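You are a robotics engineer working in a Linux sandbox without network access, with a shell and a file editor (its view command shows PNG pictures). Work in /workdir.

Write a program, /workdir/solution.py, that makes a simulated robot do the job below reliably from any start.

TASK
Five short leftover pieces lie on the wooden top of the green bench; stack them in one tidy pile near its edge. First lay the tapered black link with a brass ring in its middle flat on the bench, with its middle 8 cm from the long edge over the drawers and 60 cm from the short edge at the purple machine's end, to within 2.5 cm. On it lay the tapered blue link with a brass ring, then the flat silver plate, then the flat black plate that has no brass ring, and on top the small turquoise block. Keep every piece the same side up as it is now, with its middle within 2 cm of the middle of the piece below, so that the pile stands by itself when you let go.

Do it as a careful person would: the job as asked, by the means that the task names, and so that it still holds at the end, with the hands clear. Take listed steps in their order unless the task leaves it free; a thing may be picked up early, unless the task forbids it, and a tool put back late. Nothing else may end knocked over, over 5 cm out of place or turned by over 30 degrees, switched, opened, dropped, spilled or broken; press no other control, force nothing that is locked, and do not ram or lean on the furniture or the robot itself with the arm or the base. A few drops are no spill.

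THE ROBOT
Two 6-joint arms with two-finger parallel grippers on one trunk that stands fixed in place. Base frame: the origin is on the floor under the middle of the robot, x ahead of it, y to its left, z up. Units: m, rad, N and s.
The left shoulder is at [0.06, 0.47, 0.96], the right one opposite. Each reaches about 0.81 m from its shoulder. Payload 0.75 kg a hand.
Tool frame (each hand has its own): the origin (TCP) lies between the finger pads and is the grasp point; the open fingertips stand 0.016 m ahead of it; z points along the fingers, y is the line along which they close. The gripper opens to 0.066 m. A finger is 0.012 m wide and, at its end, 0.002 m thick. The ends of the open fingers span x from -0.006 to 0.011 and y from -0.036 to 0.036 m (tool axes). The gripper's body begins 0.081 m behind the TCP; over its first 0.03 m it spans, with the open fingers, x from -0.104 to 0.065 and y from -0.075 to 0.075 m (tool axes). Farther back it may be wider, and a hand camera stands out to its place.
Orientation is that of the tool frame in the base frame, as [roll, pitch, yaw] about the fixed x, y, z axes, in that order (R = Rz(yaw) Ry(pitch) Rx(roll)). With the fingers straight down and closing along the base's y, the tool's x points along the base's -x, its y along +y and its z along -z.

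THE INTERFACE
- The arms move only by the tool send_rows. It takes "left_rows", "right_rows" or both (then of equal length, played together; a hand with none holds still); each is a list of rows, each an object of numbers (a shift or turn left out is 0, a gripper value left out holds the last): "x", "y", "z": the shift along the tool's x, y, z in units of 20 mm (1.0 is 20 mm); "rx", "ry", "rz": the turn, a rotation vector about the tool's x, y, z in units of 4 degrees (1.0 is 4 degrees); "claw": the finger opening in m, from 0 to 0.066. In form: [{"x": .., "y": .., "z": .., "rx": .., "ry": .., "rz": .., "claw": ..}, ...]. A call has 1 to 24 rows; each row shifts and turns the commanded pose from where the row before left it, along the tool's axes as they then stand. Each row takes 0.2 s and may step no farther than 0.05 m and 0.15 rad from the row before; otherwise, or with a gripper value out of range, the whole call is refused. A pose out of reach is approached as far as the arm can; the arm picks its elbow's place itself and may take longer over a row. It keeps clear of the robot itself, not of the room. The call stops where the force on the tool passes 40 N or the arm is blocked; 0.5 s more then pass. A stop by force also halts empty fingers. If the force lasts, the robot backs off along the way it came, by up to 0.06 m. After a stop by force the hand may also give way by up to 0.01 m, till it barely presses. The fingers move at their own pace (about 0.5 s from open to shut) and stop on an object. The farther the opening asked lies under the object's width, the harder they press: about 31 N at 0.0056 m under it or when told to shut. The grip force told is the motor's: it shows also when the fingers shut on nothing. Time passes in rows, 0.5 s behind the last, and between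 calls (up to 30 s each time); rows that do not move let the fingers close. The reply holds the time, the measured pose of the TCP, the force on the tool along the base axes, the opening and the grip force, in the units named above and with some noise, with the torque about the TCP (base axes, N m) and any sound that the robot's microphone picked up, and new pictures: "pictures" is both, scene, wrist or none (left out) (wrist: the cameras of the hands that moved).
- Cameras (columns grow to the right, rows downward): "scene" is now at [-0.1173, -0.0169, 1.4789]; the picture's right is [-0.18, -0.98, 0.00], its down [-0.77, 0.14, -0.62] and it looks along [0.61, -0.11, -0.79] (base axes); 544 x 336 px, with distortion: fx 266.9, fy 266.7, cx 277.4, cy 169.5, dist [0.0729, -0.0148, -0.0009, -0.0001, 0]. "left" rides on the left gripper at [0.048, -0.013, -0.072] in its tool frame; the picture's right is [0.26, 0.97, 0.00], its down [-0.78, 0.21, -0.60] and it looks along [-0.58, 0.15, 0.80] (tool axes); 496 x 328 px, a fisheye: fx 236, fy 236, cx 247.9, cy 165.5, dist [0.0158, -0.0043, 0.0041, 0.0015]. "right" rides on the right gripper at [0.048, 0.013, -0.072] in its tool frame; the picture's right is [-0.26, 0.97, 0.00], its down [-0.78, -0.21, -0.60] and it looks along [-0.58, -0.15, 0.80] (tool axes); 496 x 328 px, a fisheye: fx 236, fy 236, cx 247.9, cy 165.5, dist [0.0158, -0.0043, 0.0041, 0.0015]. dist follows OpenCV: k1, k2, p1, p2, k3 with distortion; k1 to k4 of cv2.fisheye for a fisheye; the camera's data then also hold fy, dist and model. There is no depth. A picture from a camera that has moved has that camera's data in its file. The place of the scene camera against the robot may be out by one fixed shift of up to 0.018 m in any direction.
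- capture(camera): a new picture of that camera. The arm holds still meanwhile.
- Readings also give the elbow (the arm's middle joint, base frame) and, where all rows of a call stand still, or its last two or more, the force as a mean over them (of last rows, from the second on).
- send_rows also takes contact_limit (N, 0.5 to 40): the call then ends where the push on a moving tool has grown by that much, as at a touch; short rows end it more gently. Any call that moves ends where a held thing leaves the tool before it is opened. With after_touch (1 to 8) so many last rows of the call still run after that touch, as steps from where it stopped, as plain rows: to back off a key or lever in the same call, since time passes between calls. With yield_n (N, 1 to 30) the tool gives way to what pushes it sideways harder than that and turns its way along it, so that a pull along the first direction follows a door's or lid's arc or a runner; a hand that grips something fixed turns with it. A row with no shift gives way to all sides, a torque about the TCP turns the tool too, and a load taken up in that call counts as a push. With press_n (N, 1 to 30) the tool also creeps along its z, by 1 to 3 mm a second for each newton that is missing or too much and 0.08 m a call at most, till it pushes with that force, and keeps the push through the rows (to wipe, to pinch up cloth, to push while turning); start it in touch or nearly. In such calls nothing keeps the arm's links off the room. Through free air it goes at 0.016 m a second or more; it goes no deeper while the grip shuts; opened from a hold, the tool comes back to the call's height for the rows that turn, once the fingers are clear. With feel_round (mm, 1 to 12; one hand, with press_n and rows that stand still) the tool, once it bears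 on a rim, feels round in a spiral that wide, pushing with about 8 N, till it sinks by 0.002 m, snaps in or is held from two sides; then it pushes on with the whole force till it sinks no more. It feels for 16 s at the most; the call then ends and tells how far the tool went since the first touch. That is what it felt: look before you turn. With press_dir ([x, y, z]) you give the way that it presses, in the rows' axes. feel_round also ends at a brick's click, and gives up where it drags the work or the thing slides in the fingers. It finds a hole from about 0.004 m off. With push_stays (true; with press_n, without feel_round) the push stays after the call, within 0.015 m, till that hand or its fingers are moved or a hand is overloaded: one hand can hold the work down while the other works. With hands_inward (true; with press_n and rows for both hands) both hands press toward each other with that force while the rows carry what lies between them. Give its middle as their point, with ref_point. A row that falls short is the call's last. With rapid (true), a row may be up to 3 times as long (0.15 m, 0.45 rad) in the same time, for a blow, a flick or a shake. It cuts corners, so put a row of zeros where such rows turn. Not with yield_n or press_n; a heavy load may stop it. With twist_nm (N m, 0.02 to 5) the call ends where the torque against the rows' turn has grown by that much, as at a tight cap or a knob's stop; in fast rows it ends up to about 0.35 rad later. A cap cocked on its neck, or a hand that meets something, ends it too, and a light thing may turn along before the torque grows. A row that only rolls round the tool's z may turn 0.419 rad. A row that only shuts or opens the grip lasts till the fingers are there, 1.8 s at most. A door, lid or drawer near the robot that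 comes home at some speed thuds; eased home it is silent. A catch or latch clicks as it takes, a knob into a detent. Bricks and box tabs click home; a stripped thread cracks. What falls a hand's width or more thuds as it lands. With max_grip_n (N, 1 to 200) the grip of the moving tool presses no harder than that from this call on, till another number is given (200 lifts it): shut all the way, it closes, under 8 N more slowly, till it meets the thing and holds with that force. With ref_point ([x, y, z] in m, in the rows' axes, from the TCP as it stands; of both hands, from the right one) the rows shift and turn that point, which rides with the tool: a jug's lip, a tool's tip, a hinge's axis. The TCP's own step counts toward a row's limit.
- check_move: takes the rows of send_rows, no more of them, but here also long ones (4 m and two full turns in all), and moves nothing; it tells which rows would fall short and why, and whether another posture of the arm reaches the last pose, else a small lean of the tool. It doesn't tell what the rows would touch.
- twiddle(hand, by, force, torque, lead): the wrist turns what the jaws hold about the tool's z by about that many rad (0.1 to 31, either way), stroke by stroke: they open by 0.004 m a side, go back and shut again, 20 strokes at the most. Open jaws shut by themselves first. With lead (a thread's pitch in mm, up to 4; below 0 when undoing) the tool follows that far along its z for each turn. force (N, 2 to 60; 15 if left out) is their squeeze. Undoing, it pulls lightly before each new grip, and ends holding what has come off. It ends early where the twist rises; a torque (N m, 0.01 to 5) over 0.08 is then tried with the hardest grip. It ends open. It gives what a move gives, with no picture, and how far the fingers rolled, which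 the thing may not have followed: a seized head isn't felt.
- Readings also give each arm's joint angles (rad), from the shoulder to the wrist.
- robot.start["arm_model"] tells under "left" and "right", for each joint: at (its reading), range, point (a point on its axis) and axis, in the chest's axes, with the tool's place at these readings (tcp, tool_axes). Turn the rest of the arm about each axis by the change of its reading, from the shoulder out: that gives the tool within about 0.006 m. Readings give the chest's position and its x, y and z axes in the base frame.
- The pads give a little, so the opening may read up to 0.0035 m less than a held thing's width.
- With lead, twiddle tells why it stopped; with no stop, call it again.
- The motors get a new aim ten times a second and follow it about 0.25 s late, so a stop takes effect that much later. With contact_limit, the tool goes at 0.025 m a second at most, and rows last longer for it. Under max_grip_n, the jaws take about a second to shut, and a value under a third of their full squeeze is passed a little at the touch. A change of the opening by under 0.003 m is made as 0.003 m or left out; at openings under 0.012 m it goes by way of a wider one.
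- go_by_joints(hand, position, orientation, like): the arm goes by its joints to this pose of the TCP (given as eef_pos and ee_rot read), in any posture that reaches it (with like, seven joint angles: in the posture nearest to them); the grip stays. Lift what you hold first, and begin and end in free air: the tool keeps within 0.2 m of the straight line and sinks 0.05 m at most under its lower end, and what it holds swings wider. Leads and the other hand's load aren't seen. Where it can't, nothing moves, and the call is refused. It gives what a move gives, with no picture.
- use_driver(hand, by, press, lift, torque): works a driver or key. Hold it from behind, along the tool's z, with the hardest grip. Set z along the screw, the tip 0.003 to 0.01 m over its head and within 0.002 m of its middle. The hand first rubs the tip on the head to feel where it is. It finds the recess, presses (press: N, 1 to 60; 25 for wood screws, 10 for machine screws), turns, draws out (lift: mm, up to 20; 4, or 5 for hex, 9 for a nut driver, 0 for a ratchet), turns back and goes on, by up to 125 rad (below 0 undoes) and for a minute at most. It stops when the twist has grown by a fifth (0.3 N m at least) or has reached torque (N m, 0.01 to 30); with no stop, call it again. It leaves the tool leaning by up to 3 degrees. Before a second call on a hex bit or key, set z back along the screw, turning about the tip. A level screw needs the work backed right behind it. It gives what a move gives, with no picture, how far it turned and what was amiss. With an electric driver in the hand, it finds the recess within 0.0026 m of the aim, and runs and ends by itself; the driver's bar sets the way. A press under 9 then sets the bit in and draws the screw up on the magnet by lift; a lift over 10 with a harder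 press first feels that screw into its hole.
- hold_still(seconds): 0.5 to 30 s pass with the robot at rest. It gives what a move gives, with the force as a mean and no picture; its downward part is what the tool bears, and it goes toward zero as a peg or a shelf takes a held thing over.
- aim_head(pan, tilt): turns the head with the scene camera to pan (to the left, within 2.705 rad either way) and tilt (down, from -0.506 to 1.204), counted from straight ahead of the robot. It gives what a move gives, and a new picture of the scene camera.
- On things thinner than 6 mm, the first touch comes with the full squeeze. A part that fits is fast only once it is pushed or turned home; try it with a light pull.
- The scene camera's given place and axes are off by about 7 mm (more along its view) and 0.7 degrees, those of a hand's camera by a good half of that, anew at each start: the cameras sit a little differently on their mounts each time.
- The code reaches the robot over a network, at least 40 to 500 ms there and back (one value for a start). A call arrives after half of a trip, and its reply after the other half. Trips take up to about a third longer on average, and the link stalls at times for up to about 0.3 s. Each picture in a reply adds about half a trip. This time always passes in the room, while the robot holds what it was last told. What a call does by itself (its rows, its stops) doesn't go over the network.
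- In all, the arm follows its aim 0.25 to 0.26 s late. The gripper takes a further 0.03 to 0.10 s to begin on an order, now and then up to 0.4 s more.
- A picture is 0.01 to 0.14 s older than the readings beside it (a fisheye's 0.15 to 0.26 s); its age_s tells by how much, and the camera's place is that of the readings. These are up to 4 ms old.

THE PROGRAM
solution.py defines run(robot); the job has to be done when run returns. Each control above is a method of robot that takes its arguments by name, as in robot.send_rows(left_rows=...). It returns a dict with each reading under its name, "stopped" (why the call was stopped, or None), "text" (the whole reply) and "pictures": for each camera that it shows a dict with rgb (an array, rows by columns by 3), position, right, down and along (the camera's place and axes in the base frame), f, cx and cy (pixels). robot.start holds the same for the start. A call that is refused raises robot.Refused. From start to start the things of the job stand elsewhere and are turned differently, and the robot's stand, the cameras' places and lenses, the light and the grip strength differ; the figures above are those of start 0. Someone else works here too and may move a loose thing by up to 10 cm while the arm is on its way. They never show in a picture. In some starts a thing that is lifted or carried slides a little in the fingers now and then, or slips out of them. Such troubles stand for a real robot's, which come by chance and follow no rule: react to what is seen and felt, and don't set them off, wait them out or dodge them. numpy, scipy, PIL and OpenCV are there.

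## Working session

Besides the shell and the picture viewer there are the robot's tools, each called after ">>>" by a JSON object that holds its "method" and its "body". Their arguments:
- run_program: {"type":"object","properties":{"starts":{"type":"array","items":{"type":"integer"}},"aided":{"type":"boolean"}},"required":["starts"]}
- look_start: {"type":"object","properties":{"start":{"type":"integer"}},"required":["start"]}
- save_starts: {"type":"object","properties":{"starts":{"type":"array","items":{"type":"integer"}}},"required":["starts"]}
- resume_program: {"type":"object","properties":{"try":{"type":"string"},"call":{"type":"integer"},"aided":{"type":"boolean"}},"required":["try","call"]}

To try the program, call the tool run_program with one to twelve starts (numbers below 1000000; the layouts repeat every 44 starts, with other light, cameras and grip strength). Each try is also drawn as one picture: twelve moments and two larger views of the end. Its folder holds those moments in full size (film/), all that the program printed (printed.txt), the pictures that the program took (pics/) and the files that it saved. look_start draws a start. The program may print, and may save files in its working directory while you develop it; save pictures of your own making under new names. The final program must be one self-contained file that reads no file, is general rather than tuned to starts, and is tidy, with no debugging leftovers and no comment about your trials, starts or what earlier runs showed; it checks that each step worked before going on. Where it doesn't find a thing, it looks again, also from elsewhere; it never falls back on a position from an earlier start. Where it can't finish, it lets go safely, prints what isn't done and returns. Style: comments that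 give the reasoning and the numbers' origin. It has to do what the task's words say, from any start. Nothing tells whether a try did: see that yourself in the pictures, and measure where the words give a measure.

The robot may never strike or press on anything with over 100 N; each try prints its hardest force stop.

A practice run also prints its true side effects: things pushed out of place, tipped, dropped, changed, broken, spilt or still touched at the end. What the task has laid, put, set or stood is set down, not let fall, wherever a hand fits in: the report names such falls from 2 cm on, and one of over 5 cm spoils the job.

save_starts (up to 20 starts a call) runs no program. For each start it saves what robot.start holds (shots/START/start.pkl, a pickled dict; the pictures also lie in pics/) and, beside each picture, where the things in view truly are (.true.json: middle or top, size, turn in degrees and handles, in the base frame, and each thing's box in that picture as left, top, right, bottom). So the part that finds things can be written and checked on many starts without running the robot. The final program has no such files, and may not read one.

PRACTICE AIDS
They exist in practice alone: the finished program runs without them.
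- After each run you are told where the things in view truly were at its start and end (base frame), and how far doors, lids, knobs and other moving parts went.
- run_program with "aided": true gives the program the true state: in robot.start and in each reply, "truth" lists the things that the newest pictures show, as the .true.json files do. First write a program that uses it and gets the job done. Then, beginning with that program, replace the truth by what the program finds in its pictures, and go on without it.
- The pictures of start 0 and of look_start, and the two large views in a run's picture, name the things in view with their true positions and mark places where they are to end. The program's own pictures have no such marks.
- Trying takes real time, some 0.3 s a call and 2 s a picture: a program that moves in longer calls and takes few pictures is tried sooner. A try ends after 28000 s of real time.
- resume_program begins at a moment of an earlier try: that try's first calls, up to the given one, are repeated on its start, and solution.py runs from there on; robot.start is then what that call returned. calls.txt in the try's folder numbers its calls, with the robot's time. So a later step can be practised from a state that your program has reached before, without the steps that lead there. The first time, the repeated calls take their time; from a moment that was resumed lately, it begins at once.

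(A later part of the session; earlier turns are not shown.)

```bash
cd /workdir && cut -c1-260 runs/008_start3/log.txt | sed 's/lag \[.*//'
```

```text
  5   grip 66 -> 66.0 hand [228.8 700.8 1121.1]
  6 mount left [0.8 -3.9 -5.2]
 12   grip 66 -> 66.0 hand [229.4 -700.4 1132.9]
 13 mount right [-0.3 0.2 -5.2]
 16 SURVEY blal[125 560 -0] 90 err[-1.0 -0.5 -0.0] -0.3 | blul[161 744 -0] 90 err[-1.1 0.4 -0.0] -0.1 | silp[28 324 0] 90 err[-1.4 -1.4 0.0] 0.2 | blap[127 925 -0] 0 err[-0.7 1.2 -0.0] 0.1 | turb[270 611 -0] 91 err[-1.2 -0.8 -0.0] 0.8 lost [] clutter 1
 16 PICK black link left lean 12 skew 0 aside 0 q [-0.93 0.83 0.90 -0.13 1.24 -2.47]
 17   grip 56 -> 56.0 hand [-14.9 1255.1 222.5]
 22 look l hand[119 570 92] moved[-7.1 -10.7 4.9][-3.5 0.2 1.8] :: blal[125 562 0] 90 err[-0.7 1.2 0.0] -0.0 | blul[162 746 -0] 90 err[-0.5 1.7 -0.0] 0.0 | turb[266 608 0] 89 err[-4.9 -4.0 0.0] -1.0
 24   settle miss [1.3 -0.0 -2.2] [0.2 -0.0 0.1] 
 25 look l hand[125 569 41] moved[-1.8 -0.4 -1.2][0.2 0.2 -0.3] :: blal[125 562 0] 90 err[-1.0 1.1 0.0] -0.1 | blul[161 745 -0] 90 err[-0.6 1.2 -0.0] -0.1
 26   settle miss [0.0 0.1 -0.1] [0.1 0.1 -0.1] 
 28 look l hand[125 564 18] moved[-0.2 0.2 -0.7][0.1 0.1 -0.0] :: blal[125 562 0] 90 err[-0.9 1.0 0.0] -0.1
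 30   settle miss [-0.3 -0.6 0.5] [0.0 0.1 -0.2] 
 31   grip 0 -> 34.8 hand [125.3 563.1 21.8]
 32 PUT skew 0
 33   load state [0.1 -0.0 -0.1] [0.1 -0.2 0.1] open 34.8
 33 look l hand[125 564 48] moved[-0.2 0.4 -0.3][-0.0 0.2 0.1] LOAD[125.1 562.5 26.3] tilt[0.3 -0.1] err[-0.9 1.4 -1.7] 0.1 :: turb[266 607 0] 88 err[-5.2 -4.8 0.0] -1.8
 35   carried to [80 600 0] 90
 36   load state [0.1 -0.0 -0.0] [0.1 -0.2 0.1] open 34.8
 36 look l hand[80 600 56] moved[-0.3 -0.5 2.1][-0.0 -0.3 -0.1] LOAD[79.8 598.9 34.0] tilt[-0.1 -0.1] err[-0.2 0.9 1.0] -0.1 :: turb[265 608 0] 90 err[-5.7 -4.1 0.0] -0.3
 38   settle miss [-0.1 -0.4 -0.7] [0.0 0.2 -0.0] 
 41   touch miss [1.2 -1.0 1.5] F [5.5, -7.5, 11.7]
 42   load state [-0.1 -0.0 -0.3] [-0.1 -1.0 -0.1] open 34.8
 42 look l hand[81 600 23] moved[-0.3 -0.2 0.2][-0.0 0.0 -0.0] LOAD[81.0 598.8 2.0] tilt[-0.0 -0.1] err[-0.0 0.8 2.0] 0.3 :: 
 43   grip 56 -> 55.8 hand [80.6 600.7 21.8]
 45 look l hand[80 610 74] moved[-0.3 -2.6 -0.8][0.1 -0.4 -0.0] :: blal[80 597 0] 90 err[-1.5 -1.2 0.0] 0.2 | turb[264 610 -0] 90 err[-6.6 -1.6 -0.0] -0.5
 51 SURVEY blal[79 597 0] 90 err[-1.7 -0.9 0.0] 0.2 | blul[161 744 -0] 90 err[-1.2 0.2 -0.0] -0.0 | silp[27 324 0] 90 err[-1.8 -1.3 0.0] -0.2 | blap[127 925 -0] 0 err[-0.8 0.9 -0.0] 0.2 | turb[267 611 0] 90 err[-4.4 -0.8 0.0] -0.4 lost [] clutter 1
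 51 PICK blue link left lean -0 skew 0 aside 0 q [-0.66 0.57 1.33 0.03 1.28 -2.21]
 52   grip 56 -> 55.8 hand [-14.6 1254.9 231.0]
 57 look l hand[158 747 95] moved[-2.7 1.1 -2.9][-0.1 0.4 -0.2] :: blul[161 744 -0] 90 err[-1.0 -0.5 -0.0] -0.4 | blap[127 925 -0] -0 err[-0.6 1.0 -0.0] -0.5
 58   settle miss [0.1 1.0 -0.4] [0.5 0.1 -0.1] 
 59 look l hand[161 744 43] moved[0.0 -0.3 -0.3][-0.2 0.1 0.1] :: blap[128 925 -0] -1 err[-0.3 0.8 -0.0] -0.7
 59 SETBACK in pick the blue link isn't where it was
 60   grip 56 -> 55.8 hand [160.8 744.1 42.1]
 67 SURVEY blal[79 597 0] 90 err[-1.7 -0.9 0.0] 0.3 | blul[218 783 -0] 87 err[-0.7 0.5 -0.0] 0.0 | silp[27 323 0] 90 err[-1.7 -1.5 0.0] -0.1 | blap[127 925 -0] -0 err[-1.0 0.7 -0.0] -0.3 | turb[269 611 0] 90 err[-2.0 -0.9 0.0] -0.1 lost [] clutter 1
 67 PICK blue link left lean 0 skew 0 aside 0 q [-0.52 0.67 1.18 0.04 1.34 -2.02]
 68   grip 56 -> 55.8 hand [-17.3 1255.4 227.2]
 73 look l hand[218 784 90] moved[-0.0 1.0 -1.3][-0.0 0.1 -0.0] :: blul[218 783 0] 87 err[-0.7 0.0 0.0] 0.0 | blap[127 925 -0] -0 err[-0.6 0.8 -0.0] -0.3
 74   settle miss [-0.5 -0.0 -3.0] [-0.1 0.3 -0.4] 
 75 look l hand[217 782 39] moved[-1.2 -0.5 -1.2][0.1 -0.1 -0.2] :: blul[218 783 0] 87 err[-0.8 -0.4 0.0] 0.1 | blap[128 925 -0] -0 err[-0.4 1.1 -0.0] -0.2
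 79   settle miss [-0.4 0.1 -0.8] [0.0 0.0 -0.4] 
 81 look l hand[218 782 20] moved[-0.3 0.2 -0.7][0.1 -0.0 0.0] :: blul[218 782 0] 87 err[-0.7 -0.6 0.0] 0.1 | blap[127 925 -0] -0 err[-0.6 1.0 -0.0] -0.2
 83   settle miss [-0.0 -0.5 -0.7] [-0.1 0.1 0.3] 
 84   grip 0 -> 34.8 hand [218.1 781.8 19.0]
 85 PUT skew 0
 86   load state [-0.4 0.1 0.3] [-0.2 -0.3 0.2] open 34.8
 86 look l hand[218 781 48] moved[0.2 -0.1 0.5][0.0 0.0 0.0] LOAD[217.8 782.4 28.9] tilt[0.3 0.0] err[-1.2 -0.6 -1.1] -0.0 :: 
 88   carried to [134 627 16] 90
 89   load state [-0.4 0.1 0.4] [-0.2 -0.3 0.2] open 34.8
 89 look l hand[134 626 52] moved[0.9 -1.2 0.5][0.1 -0.1 0.2] LOAD[134.0 626.6 32.4] tilt[0.1 -0.1] err[-2.0 -0.4 0.4] -0.4 :: blal[78 597 0] 90 err[-2.5 -0.9 0.0] 0.3 | blap[127 926 -0] -0 err[-0.8 1.8 -0.0] -0.2 | turb[269 611 0] 90 err[-1.7 -1.3 0.0] -0.3
 91   settle miss [-0.7 0.4 -1.1] [0.0 -0.1 0.0] 
 94   touch miss [-0.1 -1.1 -0.1] F [4.6, -5.4, 10.5]
 95   load state [-0.4 0.0 -0.0] [-0.4 -0.5 0.1] open 34.8
 95 look l hand[78 595 35] moved[-0.1 0.2 -0.1][0.0 0.0 0.1] LOAD[78.5 596.1 16.2] tilt[-0.1 0.1] err[-1.5 -0.9 0.2] 0.0 :: 
 96   grip 56 -> 55.8 hand [77.8 595.4 34.4]
 98 look l hand[78 594 87] moved[0.7 -1.0 1.7][-0.1 -0.3 0.0] :: blul[79 595 16] 90^ err[-0.7 -1.7 0.3] 0.0 | blap[127 926 -0] 0 err[-0.6 1.8 -0.0] 0.1 | turb[266 611 -0] 90 err[-4.6 -0.6 -0.0] -0.2
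104 SURVEY blal[79 597 0] 90 err[-2.2 -1.1 0.0] 0.3 | blul[79 596 16] 90^ err[-1.2 -1.1 0.3] 0.1 | silp[27 324 0] 90 err[-1.7 -1.3 0.0] -0.2 | blap[127 925 -0] 0 err[-0.8 0.8 -0.0] 0.2 | turb[268 611 0] 90 err[-3.2 -1.1 0.0] -0.1 lost [] clutter 1
104 PICK silver plate right lean 22 skew 0 aside 0 q [0.64 0.05 2.09 0.43 0.81 1.95]
105   grip 60 -> 60.0 hand [-19.0 -147.2 234.3]
110 look r hand[26 285 98] moved[-2.1 -1.6 -2.0][-1.3 -0.4 -1.3] :: silp[29 323 -0] 90 err[-0.5 -1.7 -0.0] 0.0
111   settle miss [-0.7 0.2 -0.7] [-0.0 -0.0 -0.3] 
112 look r hand[26 311 36] moved[-1.4 -0.4 -0.7][0.0 -0.3 0.0] :: silp[28 323 0] 90 err[-0.8 -1.5 0.0] 0.1
113   settle miss [0.6 1.0 0.8] [0.3 -0.5 0.3] 
115 look r hand[26 318 17] moved[-0.9 -0.2 -0.9][-0.1 0.0 0.1] :: silp[28 324 0] 90 err[-1.0 -1.5 0.0] 0.2
116   settle miss [0.0 1.0 0.8] [-0.1 0.1 0.2] 
117   grip 0 -> 39.5 hand [29.3 320.3 20.5]
118 PUT skew 0
119   load state [0.3 0.2 -0.3] [-0.5 0.7 -0.1] open 39.5
119 look r hand[31 319 49] moved[0.3 0.3 0.8][0.1 -0.0 -0.0] LOAD[31.2 322.3 29.0] tilt[0.3 -0.4] err[-0.8 -1.7 0.0] -0.3 :: 
121   carried to [134 536 32] 90
122   load state [0.3 0.1 -0.3] [-0.5 1.0 -0.0] open 39.5
122 look r hand[128 535 57] moved[-5.2 3.9 0.5][0.1 0.1 0.2] LOAD[128.1 538.3 37.2] tilt[0.0 0.4] err[-1.9 -0.7 1.2] 0.1 TILT1 :: blul[79 596 16] 90^ err[-1.3 -1.1 0.3] 0.2
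127   settle miss [-0.3 0.3 -1.0] [-0.2 0.1 0.2] 
130   touch miss [-0.7 0.6 1.3] F [7.1, 8.6, 10.4]
131   load state [0.4 0.2 -0.6] [-0.7 1.0 -0.1] open 39.5
131 look r hand[78 593 54] moved[-0.1 0.0 0.0][-0.0 -0.0 0.0] LOAD[78.0 596.8 33.9] tilt[0.8 -0.5] err[-1.0 -0.2 1.9] -0.0 :: 
132   grip 60 -> 59.5 hand [78.3 593.8 53.7]
134 look r hand[86 571 103] moved[7.3 -0.7 -1.6][-0.2 -0.2 0.1] :: silp[86 596 32] 90^ err[6.6 -2.2 -0.2] 0.1 | turb[272 611 0] 91 err[1.4 -1.0 0.0] 0.8
140 SURVEY blal[80 597 0] 90 err[-1.1 -0.9 0.0] 0.3 | blul[80 596 16] 90^ err[-0.1 -0.9 0.3] 0.2 | silp[79 597 31] 90^ err[0.3 -1.0 -0.8] 0.1 | blap[127 925 -0] 0 err[-0.6 1.0 -0.0] 0.1 | turb[271 611 0] 91 err[0.1 -1.0 0.0] 0.8 lost [] clutter 1
140 PICK black plate left lean 0 skew 0 aside 0 q [-0.29 0.24 1.82 0.03 1.13 -0.27]
141   grip 60 -> 59.7 hand [-19.4 1258.1 236.5]
145 look l hand[122 929 97] moved[-5.6 3.7 -2.7][-0.5 0.5 0.8] :: blap[128 925 -0] 1 err[-0.0 0.5 -0.0] 0.7
146   settle miss [0.2 0.1 -0.0] [-0.2 0.2 0.0] 
147 look l hand[128 924 34] moved[-0.5 -0.6 -2.3][-0.1 -0.3 0.0] :: blap[129 924 -0] 1 err[0.6 0.4 -0.0] 0.7
148   settle miss [0.2 -0.6 -0.0] [-0.3 -0.2 0.1] 
150 look l hand[128 925 16] moved[0.1 0.1 -1.5][0.0 0.1 0.0] :: blap[128 924 -0] 1 err[0.1 0.5 -0.0] 0.7
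151   settle miss [-0.0 0.2 -0.9] [0.2 0.3 -0.2] 
152   grip 0 -> 39.5 hand [128.3 924.2 18.7]
153 PUT skew 0
154   load state [-0.9 -0.0 -0.2] [0.0 0.6 -0.2] open 39.5
154 look l hand[128 924 48] moved[0.1 0.1 0.7][-0.1 -0.1 0.0] LOAD[129.1 923.7 29.4] tilt[-0.9 -0.1] err[0.2 0.7 -0.6] 0.6 :: 
156   carried to [134 627 41] 90
157   load state [-1.1 0.0 -0.2] [0.1 0.7 -0.1] open 39.5
157 look l hand[132 622 65] moved[-2.7 -5.3 -0.4][0.2 -0.6 -0.4] LOAD[131.6 623.3 46.6] tilt[0.1 -0.3] err[-3.4 0.3 -0.4] 0.1 TILT1 :: silp[76 597 32] 90^ err[-3.2 -1.3 -0.2] 0.1 | turb[268 612 0] 90 err[-2.8 -0.5 0.0] 0.1
163   settle miss [0.3 -0.1 3.6] [-0.4 -0.1 -0.1] 
166   touch miss [0.1 -0.2 -0.5] F [-7.4, 12.5, 3.1]
167   load state [-1.2 0.1 -0.1] [-0.2 1.4 -0.2] open 39.5
167 look l hand[77 594 61] moved[1.5 -1.0 1.5][-0.2 -0.2 0.2] LOAD[77.4 595.6 42.7] tilt[-1.2 0.0] err[-1.6 -0.3 0.7] 0.4 :: turb[267 613 0] 91 err[-3.8 0.8 0.0] 0.6
168   grip 60 -> 59.5 hand [77.2 594.6 57.7]
170 look l hand[82 594 104] moved[3.0 0.8 -1.2][-0.1 0.0 0.0] :: blap[81 595 42] 90^ err[1.8 -0.7 -0.3] 0.2 | turb[269 612 0] 91 err[-2.1 0.5 0.0] 0.8
177 SURVEY blal[78 596 0] 90 err[-3.2 -1.5 0.0] 0.3 | blul[78 595 16] 90^ err[-2.2 -1.5 0.3] 0.2 | silp[77 596 32] 90^ err[6.2 1.4 -0.2] 6.1 | blap[79 595 41] 90^ err[-0.2 -0.7 -0.5] 0.2 | turb[270 612 0] 91 err[-1.4 -0.4 0.0] 0.8 lost [] clutter 1
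177 PICK turquoise block left lean 40 skew 0 aside 0 q [-0.55 0.96 0.82 -0.64 1.13 -1.86]
178   grip 50 -> 49.5 hand [-26.7 1259.5 225.5]
183 look l hand[267 682 97] moved[-2.6 -2.8 2.4][-0.4 0.6 -0.5] :: blap[77 595 42] 90^ err[-2.3 -0.9 -0.2] 0.1 | turb[270 612 0] 90 err[-1.0 -0.3 0.0] 0.2
184   settle miss [-0.9 0.2 0.7] [0.0 0.1 -0.1] 
185 look l hand[266 639 48] moved[-2.7 -1.4 0.2][-0.2 1.3 0.0] :: blap[80 595 42] 91^ err[1.5 -1.2 -0.5] 0.7 | turb[266 611 0] 90 err[-4.8 -0.9 0.0] 0.1
186   settle miss [0.1 0.5 0.2] [-0.0 -0.1 -0.2] 
188 look l hand[266 614 19] moved[-0.4 -0.9 -0.3][-0.1 0.1 0.3] :: turb[267 611 0] 90 err[-4.4 -1.1 0.0] 0.2
189   settle miss [0.6 0.5 -1.2] [-0.0 0.0 0.1] 
190   grip 0 -> 29.0 hand [267.8 616.9 18.0]
191 PUT skew 0
192   load state [0.0 0.0 -0.9] [-0.3 0.7 -0.7] open 29.0
192 look l hand[272 620 28] moved[3.2 1.8 -3.9][0.2 -0.7 0.1] LOAD[271.5 614.7 10.6] tilt[0.7 1.0] err[-1.4 1.6 -4.4] 0.7 TILT1 :: 
194   carried to [134 655 51] 90
195   load state [0.0 0.1 -0.9] [-0.0 1.2 -0.5] open 29.0
195 look l hand[135 656 85] moved[0.5 -3.5 -0.9][0.5 0.7 -0.7] LOAD[135.3 651.2 67.4] tilt[-0.3 -0.3] err[0.3 -3.7 -3.6] -0.2 TILT1 :: blap[79 596 41] 90^ err[0.2 -0.4 -0.5] 0.0
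197   settle miss [-1.2 -0.5 0.1] [-0.0 0.0 -0.0] 
201   touch miss [1.4 -2.0 -3.1] F [-4.2, 2.1, 3.6]
202   load state [0.6 -0.2 -2.0] [0.6 -2.3 -0.0] open 29.0
202 look l hand[80 599 66] moved[-0.3 -0.0 0.0][-0.0 0.1 -0.0] LOAD[80.5 593.6 49.7] tilt[2.5 -0.7] err[-0.6 -4.9 -2.3] 0.2 TILT1 :: 
203   grip 50 -> 50.0 hand [80.3 598.7 65.0]
205 look l hand[82 639 121] moved[0.5 0.3 1.5][-0.4 0.3 0.2] :: turb[81 593 51] 90^ err[-0.1 -4.5 -0.5] 0.2
211 SURVEY blal[78 600 0] 90 err[-2.7 1.6 0.0] 0.3 | blul[78 599 16] 90^ err[-1.7 1.6 0.3] 0.2 | silp[78 600 32] 90^ err[6.6 4.6 -0.2] 6.1 | blap[79 598 41] 90^ err[0.3 3.5 -0.5] 0.0 | turb[81 596 51] 90^ err[-0.3 -1.5 -0.6] 0.3 lost [] clutter 1
211 cpu 20
```

View /workdir/runs/008_start3/film.png

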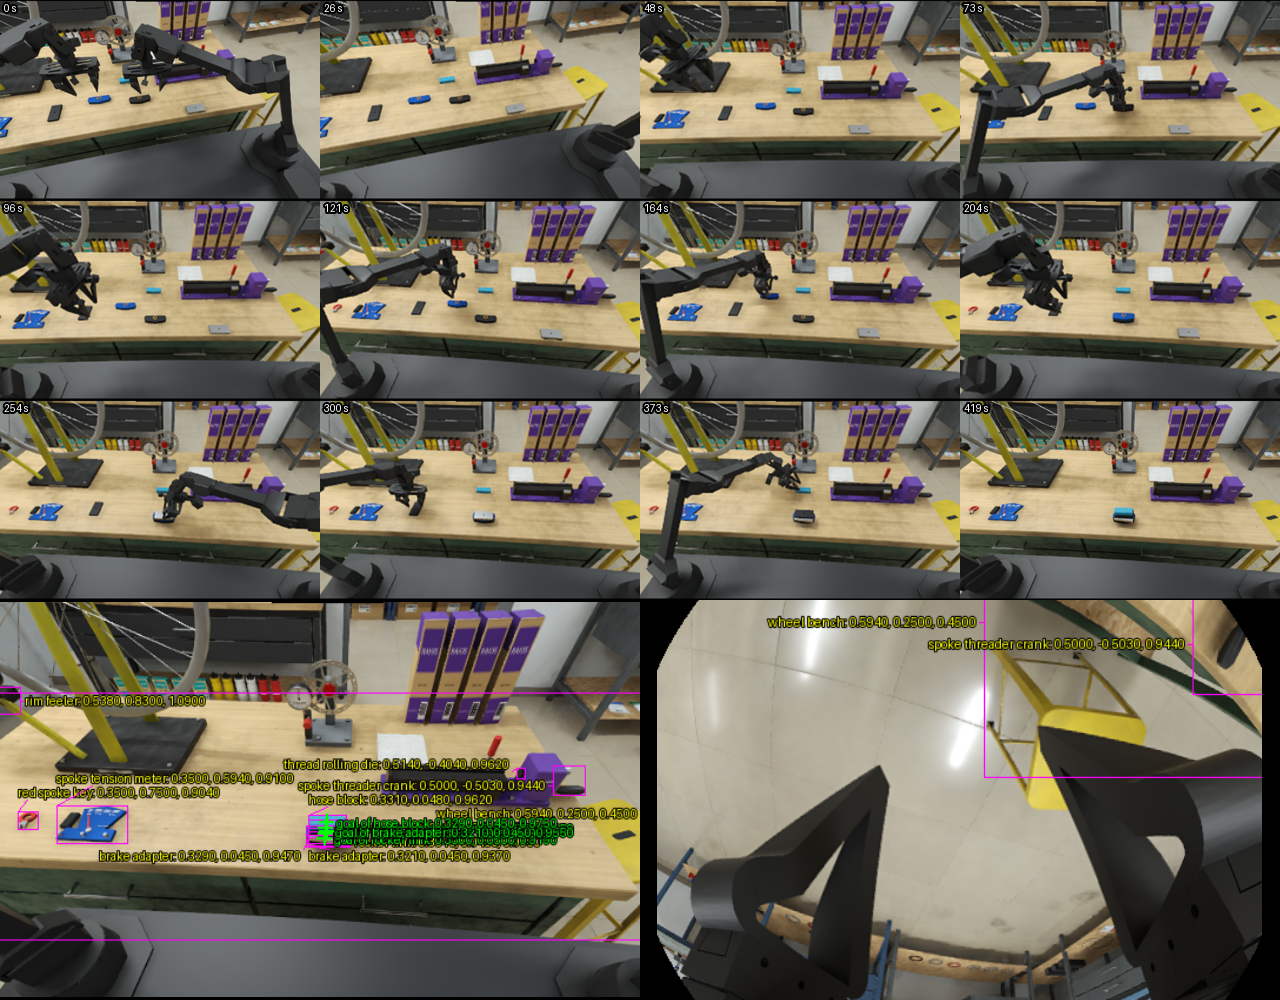

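```bash
cd /workdir; ls; wc -l src/* dev/*; cat build.sh; cat src/00_head* src/10_geometry* src/20_things*
```

```text
build
build.sh
dev
pics
runs
shots
solution.py
src
start0
tab.py
      20 src/00_head.py
     114 src/10_geometry.py
      57 src/20_things.py
     270 src/30_vision.py
     215 src/40_arm.py
     221 src/50_world.py
     215 src/60_plan.py
     214 src/70_job.py
      22 dev/a1.py
      38 dev/a10.py
       8 dev/a11.py
      26 dev/a12.py
      42 dev/a13.py
      11 dev/a2.py
      22 dev/a3.py
      32 dev/a4.py
      17 dev/a5.py
      14 dev/a6.py
      38 dev/a7.py
     138 dev/a7.txt
      61 dev/a8.py
      16 dev/a9.py
       3 dev/boxes.txt
       8 dev/dbg.py
       7 dev/ed.py
      28 dev/exp2.py
      29 dev/exp3.py
      16 dev/exp4.py
      62 dev/explib.py
      53 dev/geo.py
     134 dev/geo0.py
   92759 dev/gt.pkl
      80 dev/harness.py
      25 dev/t_a.py
      10 dev/t_b.py
      34 dev/t_c.py
      28 dev/t_d.py
      20 dev/t_e.py
      19 dev/t_f.py
      12 dev/t_g.py
      14 dev/t_h.py
      14 dev/t_map.py
      30 dev/t_plan.py
      16 dev/t_transit.py
      16 dev/t_vis.py
      17 dev/truth.py
      80 dev/vis0.py
   95325 total
#!/bin/sh
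cd /workdir && cat src/[0-9]*.py > build/final.py && cp build/final.py solution.py
[ "$1" = dev ] && cat dev/harness.py >> solution.py
exit 0
"""Stack five leftover pieces in one pile near the front edge of the green bench.

The head camera finds the bench and the pieces.  The arms' readings are several degrees off,
so each grip and each set-down is aimed with the hand's own camera, by fitting the known
shapes to the edges in its picture.  After every move the job looks again and works out what
is left to do, which also covers a piece that slipped or that somebody else moved.

All places are in the bench's frame: the origin is the top's corner between the long edge over
the drawers and the short edge at the purple machine; x runs into the bench, y along it, z up.
"""
import itertools
from collections import namedtuple
from functools import cached_property

import cv2
import numpy as np
from scipy.linalg import block_diag
from scipy.spatial import ConvexHull
from scipy.spatial.transform import Rotation

MM, DEG = 1e-3, np.pi / 180
UP = np.array([0.0, 0.0, 1.0])


# ---------------------------------------------------------------- geometry

def rot_y(angle):
    c, s = np.cos(angle), np.sin(angle)
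    return np.array([[c, 0, s], [0, 1, 0], [-s, 0, c]])


def rot_z(angle):
    c, s = np.cos(angle), np.sin(angle)
    return np.array([[c, -s, 0], [s, c, 0], [0, 0, 1]])


def wrap(angle, period=2 * np.pi):
    return (angle + period / 2) % period - period / 2


def ramp(value, zero, one):
    """Soft threshold: 0 at `zero`, 1 at `one`."""
    return np.clip((value - zero) / (one - zero), 0, 1)


class Pose:
    """Rigid transform; `a @ b` chains two of them and `a(points)` applies one."""

    def __init__(self, p=(0, 0, 0), R=None):
        self.p = np.array(p, float)
        self.R = np.eye(3) if R is None else R

    def __matmul__(self, other):
        return Pose(self(other.p), self.R @ other.R)

    def __call__(self, points):
        return np.asarray(points) @ self.R.T + self.p

    def inverse(self):
        return Pose(-self.p @ self.R, self.R.T)

    def shifted(self, by):
        return Pose(self.p + by, self.R)

    def nudged(self, by):
        """Shifted by by[:3] and turned about its own origin by by[3:], in the outer axes."""
        return Pose(self.p + by[:3], Rotation.from_rotvec(by[3:]).as_matrix() @ self.R)

    def minus(self, other):
        """The nudge that takes `other` to this pose."""
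        return np.r_[self.p - other.p, Rotation.from_matrix(self.R @ other.R.T).as_rotvec()]

    def apart(self, other):
        """Horizontal distance."""
        return np.linalg.norm((self.p - other.p)[:2])

    @property
    def yaw(self):
        return np.arctan2(self.R[1, 0], self.R[0, 0])


def flat(place, yaw):
    return Pose(place, rot_z(yaw))


class Solid:
    """Convex shape: its bounding planes, and points along its edges with the two faces there."""

    def __init__(self, corners_mm, step_mm=4.0):
        self.corners = np.array(corners_mm, float) * MM
        self.size = np.ptp(self.corners, axis=0)
        hull = ConvexHull(self.corners)
        self.planes = np.unique(hull.equations.round(6), axis=0)
        rows = []
        for i, j in ((i, j) for i, near in enumerate(hull.neighbors) for j in near if i < j):
            n1, n2 = hull.equations[[i, j], :3]
            if n1 @ n2 < 0.995:
                a, b = self.corners[np.intersect1d(hull.simplices[i], hull.simplices[j])]
                count = round(np.linalg.norm(b - a) / MM / step_mm)
                rows += [(a + (b - a) * (k + 0.5) / count, (b - a) / count, n1, n2)
                         for k in range(count)]
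        self.points, self.steps, self.face1, self.face2 = np.array(rows).transpose(1, 0, 2)

    def hides(self, eye, points):
        """Whether the solid lies between the eye and each point; its own skin doesn't count."""
        start = self.planes[:, :3] @ eye + self.planes[:, 3] + 0.3 * MM
        rate = (points - eye) @ self.planes[:, :3].T + 1e-12
        crossing = -start / rate
        enter = np.where(rate < 0, crossing, 0).max(-1)
        leave = np.where(rate > 0, crossing, 1).min(-1)
        return np.maximum(enter, 0) < np.minimum(leave, 1)

    def distance(self, points):
        """Distance of points outside the solid (a lower bound), negative inside."""
        return (points @ self.planes[:, :3].T + self.planes[:, 3]).max(-1)


def box(xs, ys, zs):
    return list(itertools.product(xs, ys, zs))


def prism(outline, zs):
    return [(x, y, z) for x, y in outline for z in zs]


def hidden(things, eye, points):
    """Which points are hidden from the eye by any of the (solid, pose) things."""
    result = np.zeros(points.shape[:-1], bool)
    for solid, pose in things:
        into = pose.inverse()
        result |= solid.hides(into(eye), into(points))
    return result


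# ---------------------------------------------------------------- shapes (mm, measured)

BENCH = Solid(box((0, 688), (0, 1600), (-40, 0)), 15)
BENCH_HEIGHT = 0.9

# What is bolted to the bench, boxed so that the hands keep off it.
FIXTURES = [(Solid(box(*span), 10), Pose()) for span in (
    ((215, 305), (70, 470), (0, 12)),        # purple machine: foot,
    ((240, 280), (150, 462), (0, 68)),       # rail,
    ((218, 305), (190, 240), (0, 75)),       # clamp,
    ((220, 305), (20, 150), (0, 125)),       # head with crank,
    ((275, 305), (205, 235), (0, 150)),      # lever
    ((435, 555), (548, 692), (0, 16)),       # rotor gauge: foot,
    ((402, 470), (662, 688), (82, 108)),     # feeler,
    ((412, 450), (658, 732), (135, 205)),    # dial,
    ((440, 490), (540, 720), (0, 260)),      # disc
    ((272, 555), (1020, 1342), (0, 18)),     # wheel stand: foot,
    ((280, 540), (1140, 1430), (0, 500)),    # posts
    ((560, 688), (70, 370), (0, 320)),       # boxes of spokes
)]
FIXTURES.append((Solid([(x, 1180 + 325 * np.cos(angle), 420 + 325 * np.sin(angle))      # wheel
                        for x in (395, 435) for angle in np.arange(16) * np.pi / 8], 10), Pose()))

# A piece's frame lies in its underside, under its middle, with x along its length.
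LINK_OUTLINE = np.array([(-45, -18), (45, -18), (50, -4), (45, 10), (0, 18), (-45, 10), (-50, -4)])
LINK, LINK_TURNED = Solid(prism(LINK_OUTLINE, (0, 16))), Solid(prism(-LINK_OUTLINE, (0, 16)))
TURNED = {LINK: LINK_TURNED, LINK_TURNED: LINK}     # only a link differs end for end
PLATE = Solid(box((-40, 40), (-20, 20), (0, 10)))
BLOCK = Solid(box((-39, 39), (-15, 15), (3, 17)) + box((-36, 36), (-12, 12), (0, 20)))

# The pile from the bottom up, and where the task wants its middle.
ORDER = [("black link", LINK, "black"), ("blue link", LINK, "blue"),
         ("silver plate", PLATE, "silver"), ("black plate", PLATE, "black"),
         ("turquoise block", BLOCK, "turquoise")]
GOAL = flat((0.08, 0.60, 0), 90 * DEG)

# A finger in the tool's axes, with y counted outward from its tip's inner face.
BLADE = prism([(-5, 0), (5, 0), (-5, 2), (5, 2)], [16]) + box([15], (6, 27), [-38]) \
    + box([-31], (8, 27), [-54])
KNUCKLE = box((-31, 25), (6, 28), (-44, -58)) + box((-31, 15), (6, 28), (-36, -90))
FINGERS = {side: [Solid(np.array(part) * [1, side, 1]) for part in (BLADE, KNUCKLE)]
           for side in (1, -1)}
TIP_AHEAD, TIP_HALF_WIDTH, WIDE_OPEN = 16 * MM, 5 * MM, 66 * MM
BODY = [Solid(box(*span), 10) for span in (
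    ((-33, 33), (-75, 75), (-81, -104)),     # the fingers' rail
    ((-38, 38), (-38, 38), (-104, -240)),    # motor and wrist
    ((-108, -33), (-25, 25), (-90, -137)),   # the housing on its bracket
    ((33, 65), (-26, 26), (-68, -98)),       # the hand's camera
)]


def fingers(opening):
    """Blade and knuckle of one finger, then of the other, as (solid, pose in the tool)."""
    return [(solid, Pose((0, side * opening / 2, 0)))
            for side in FINGERS for solid in FINGERS[side]]
```

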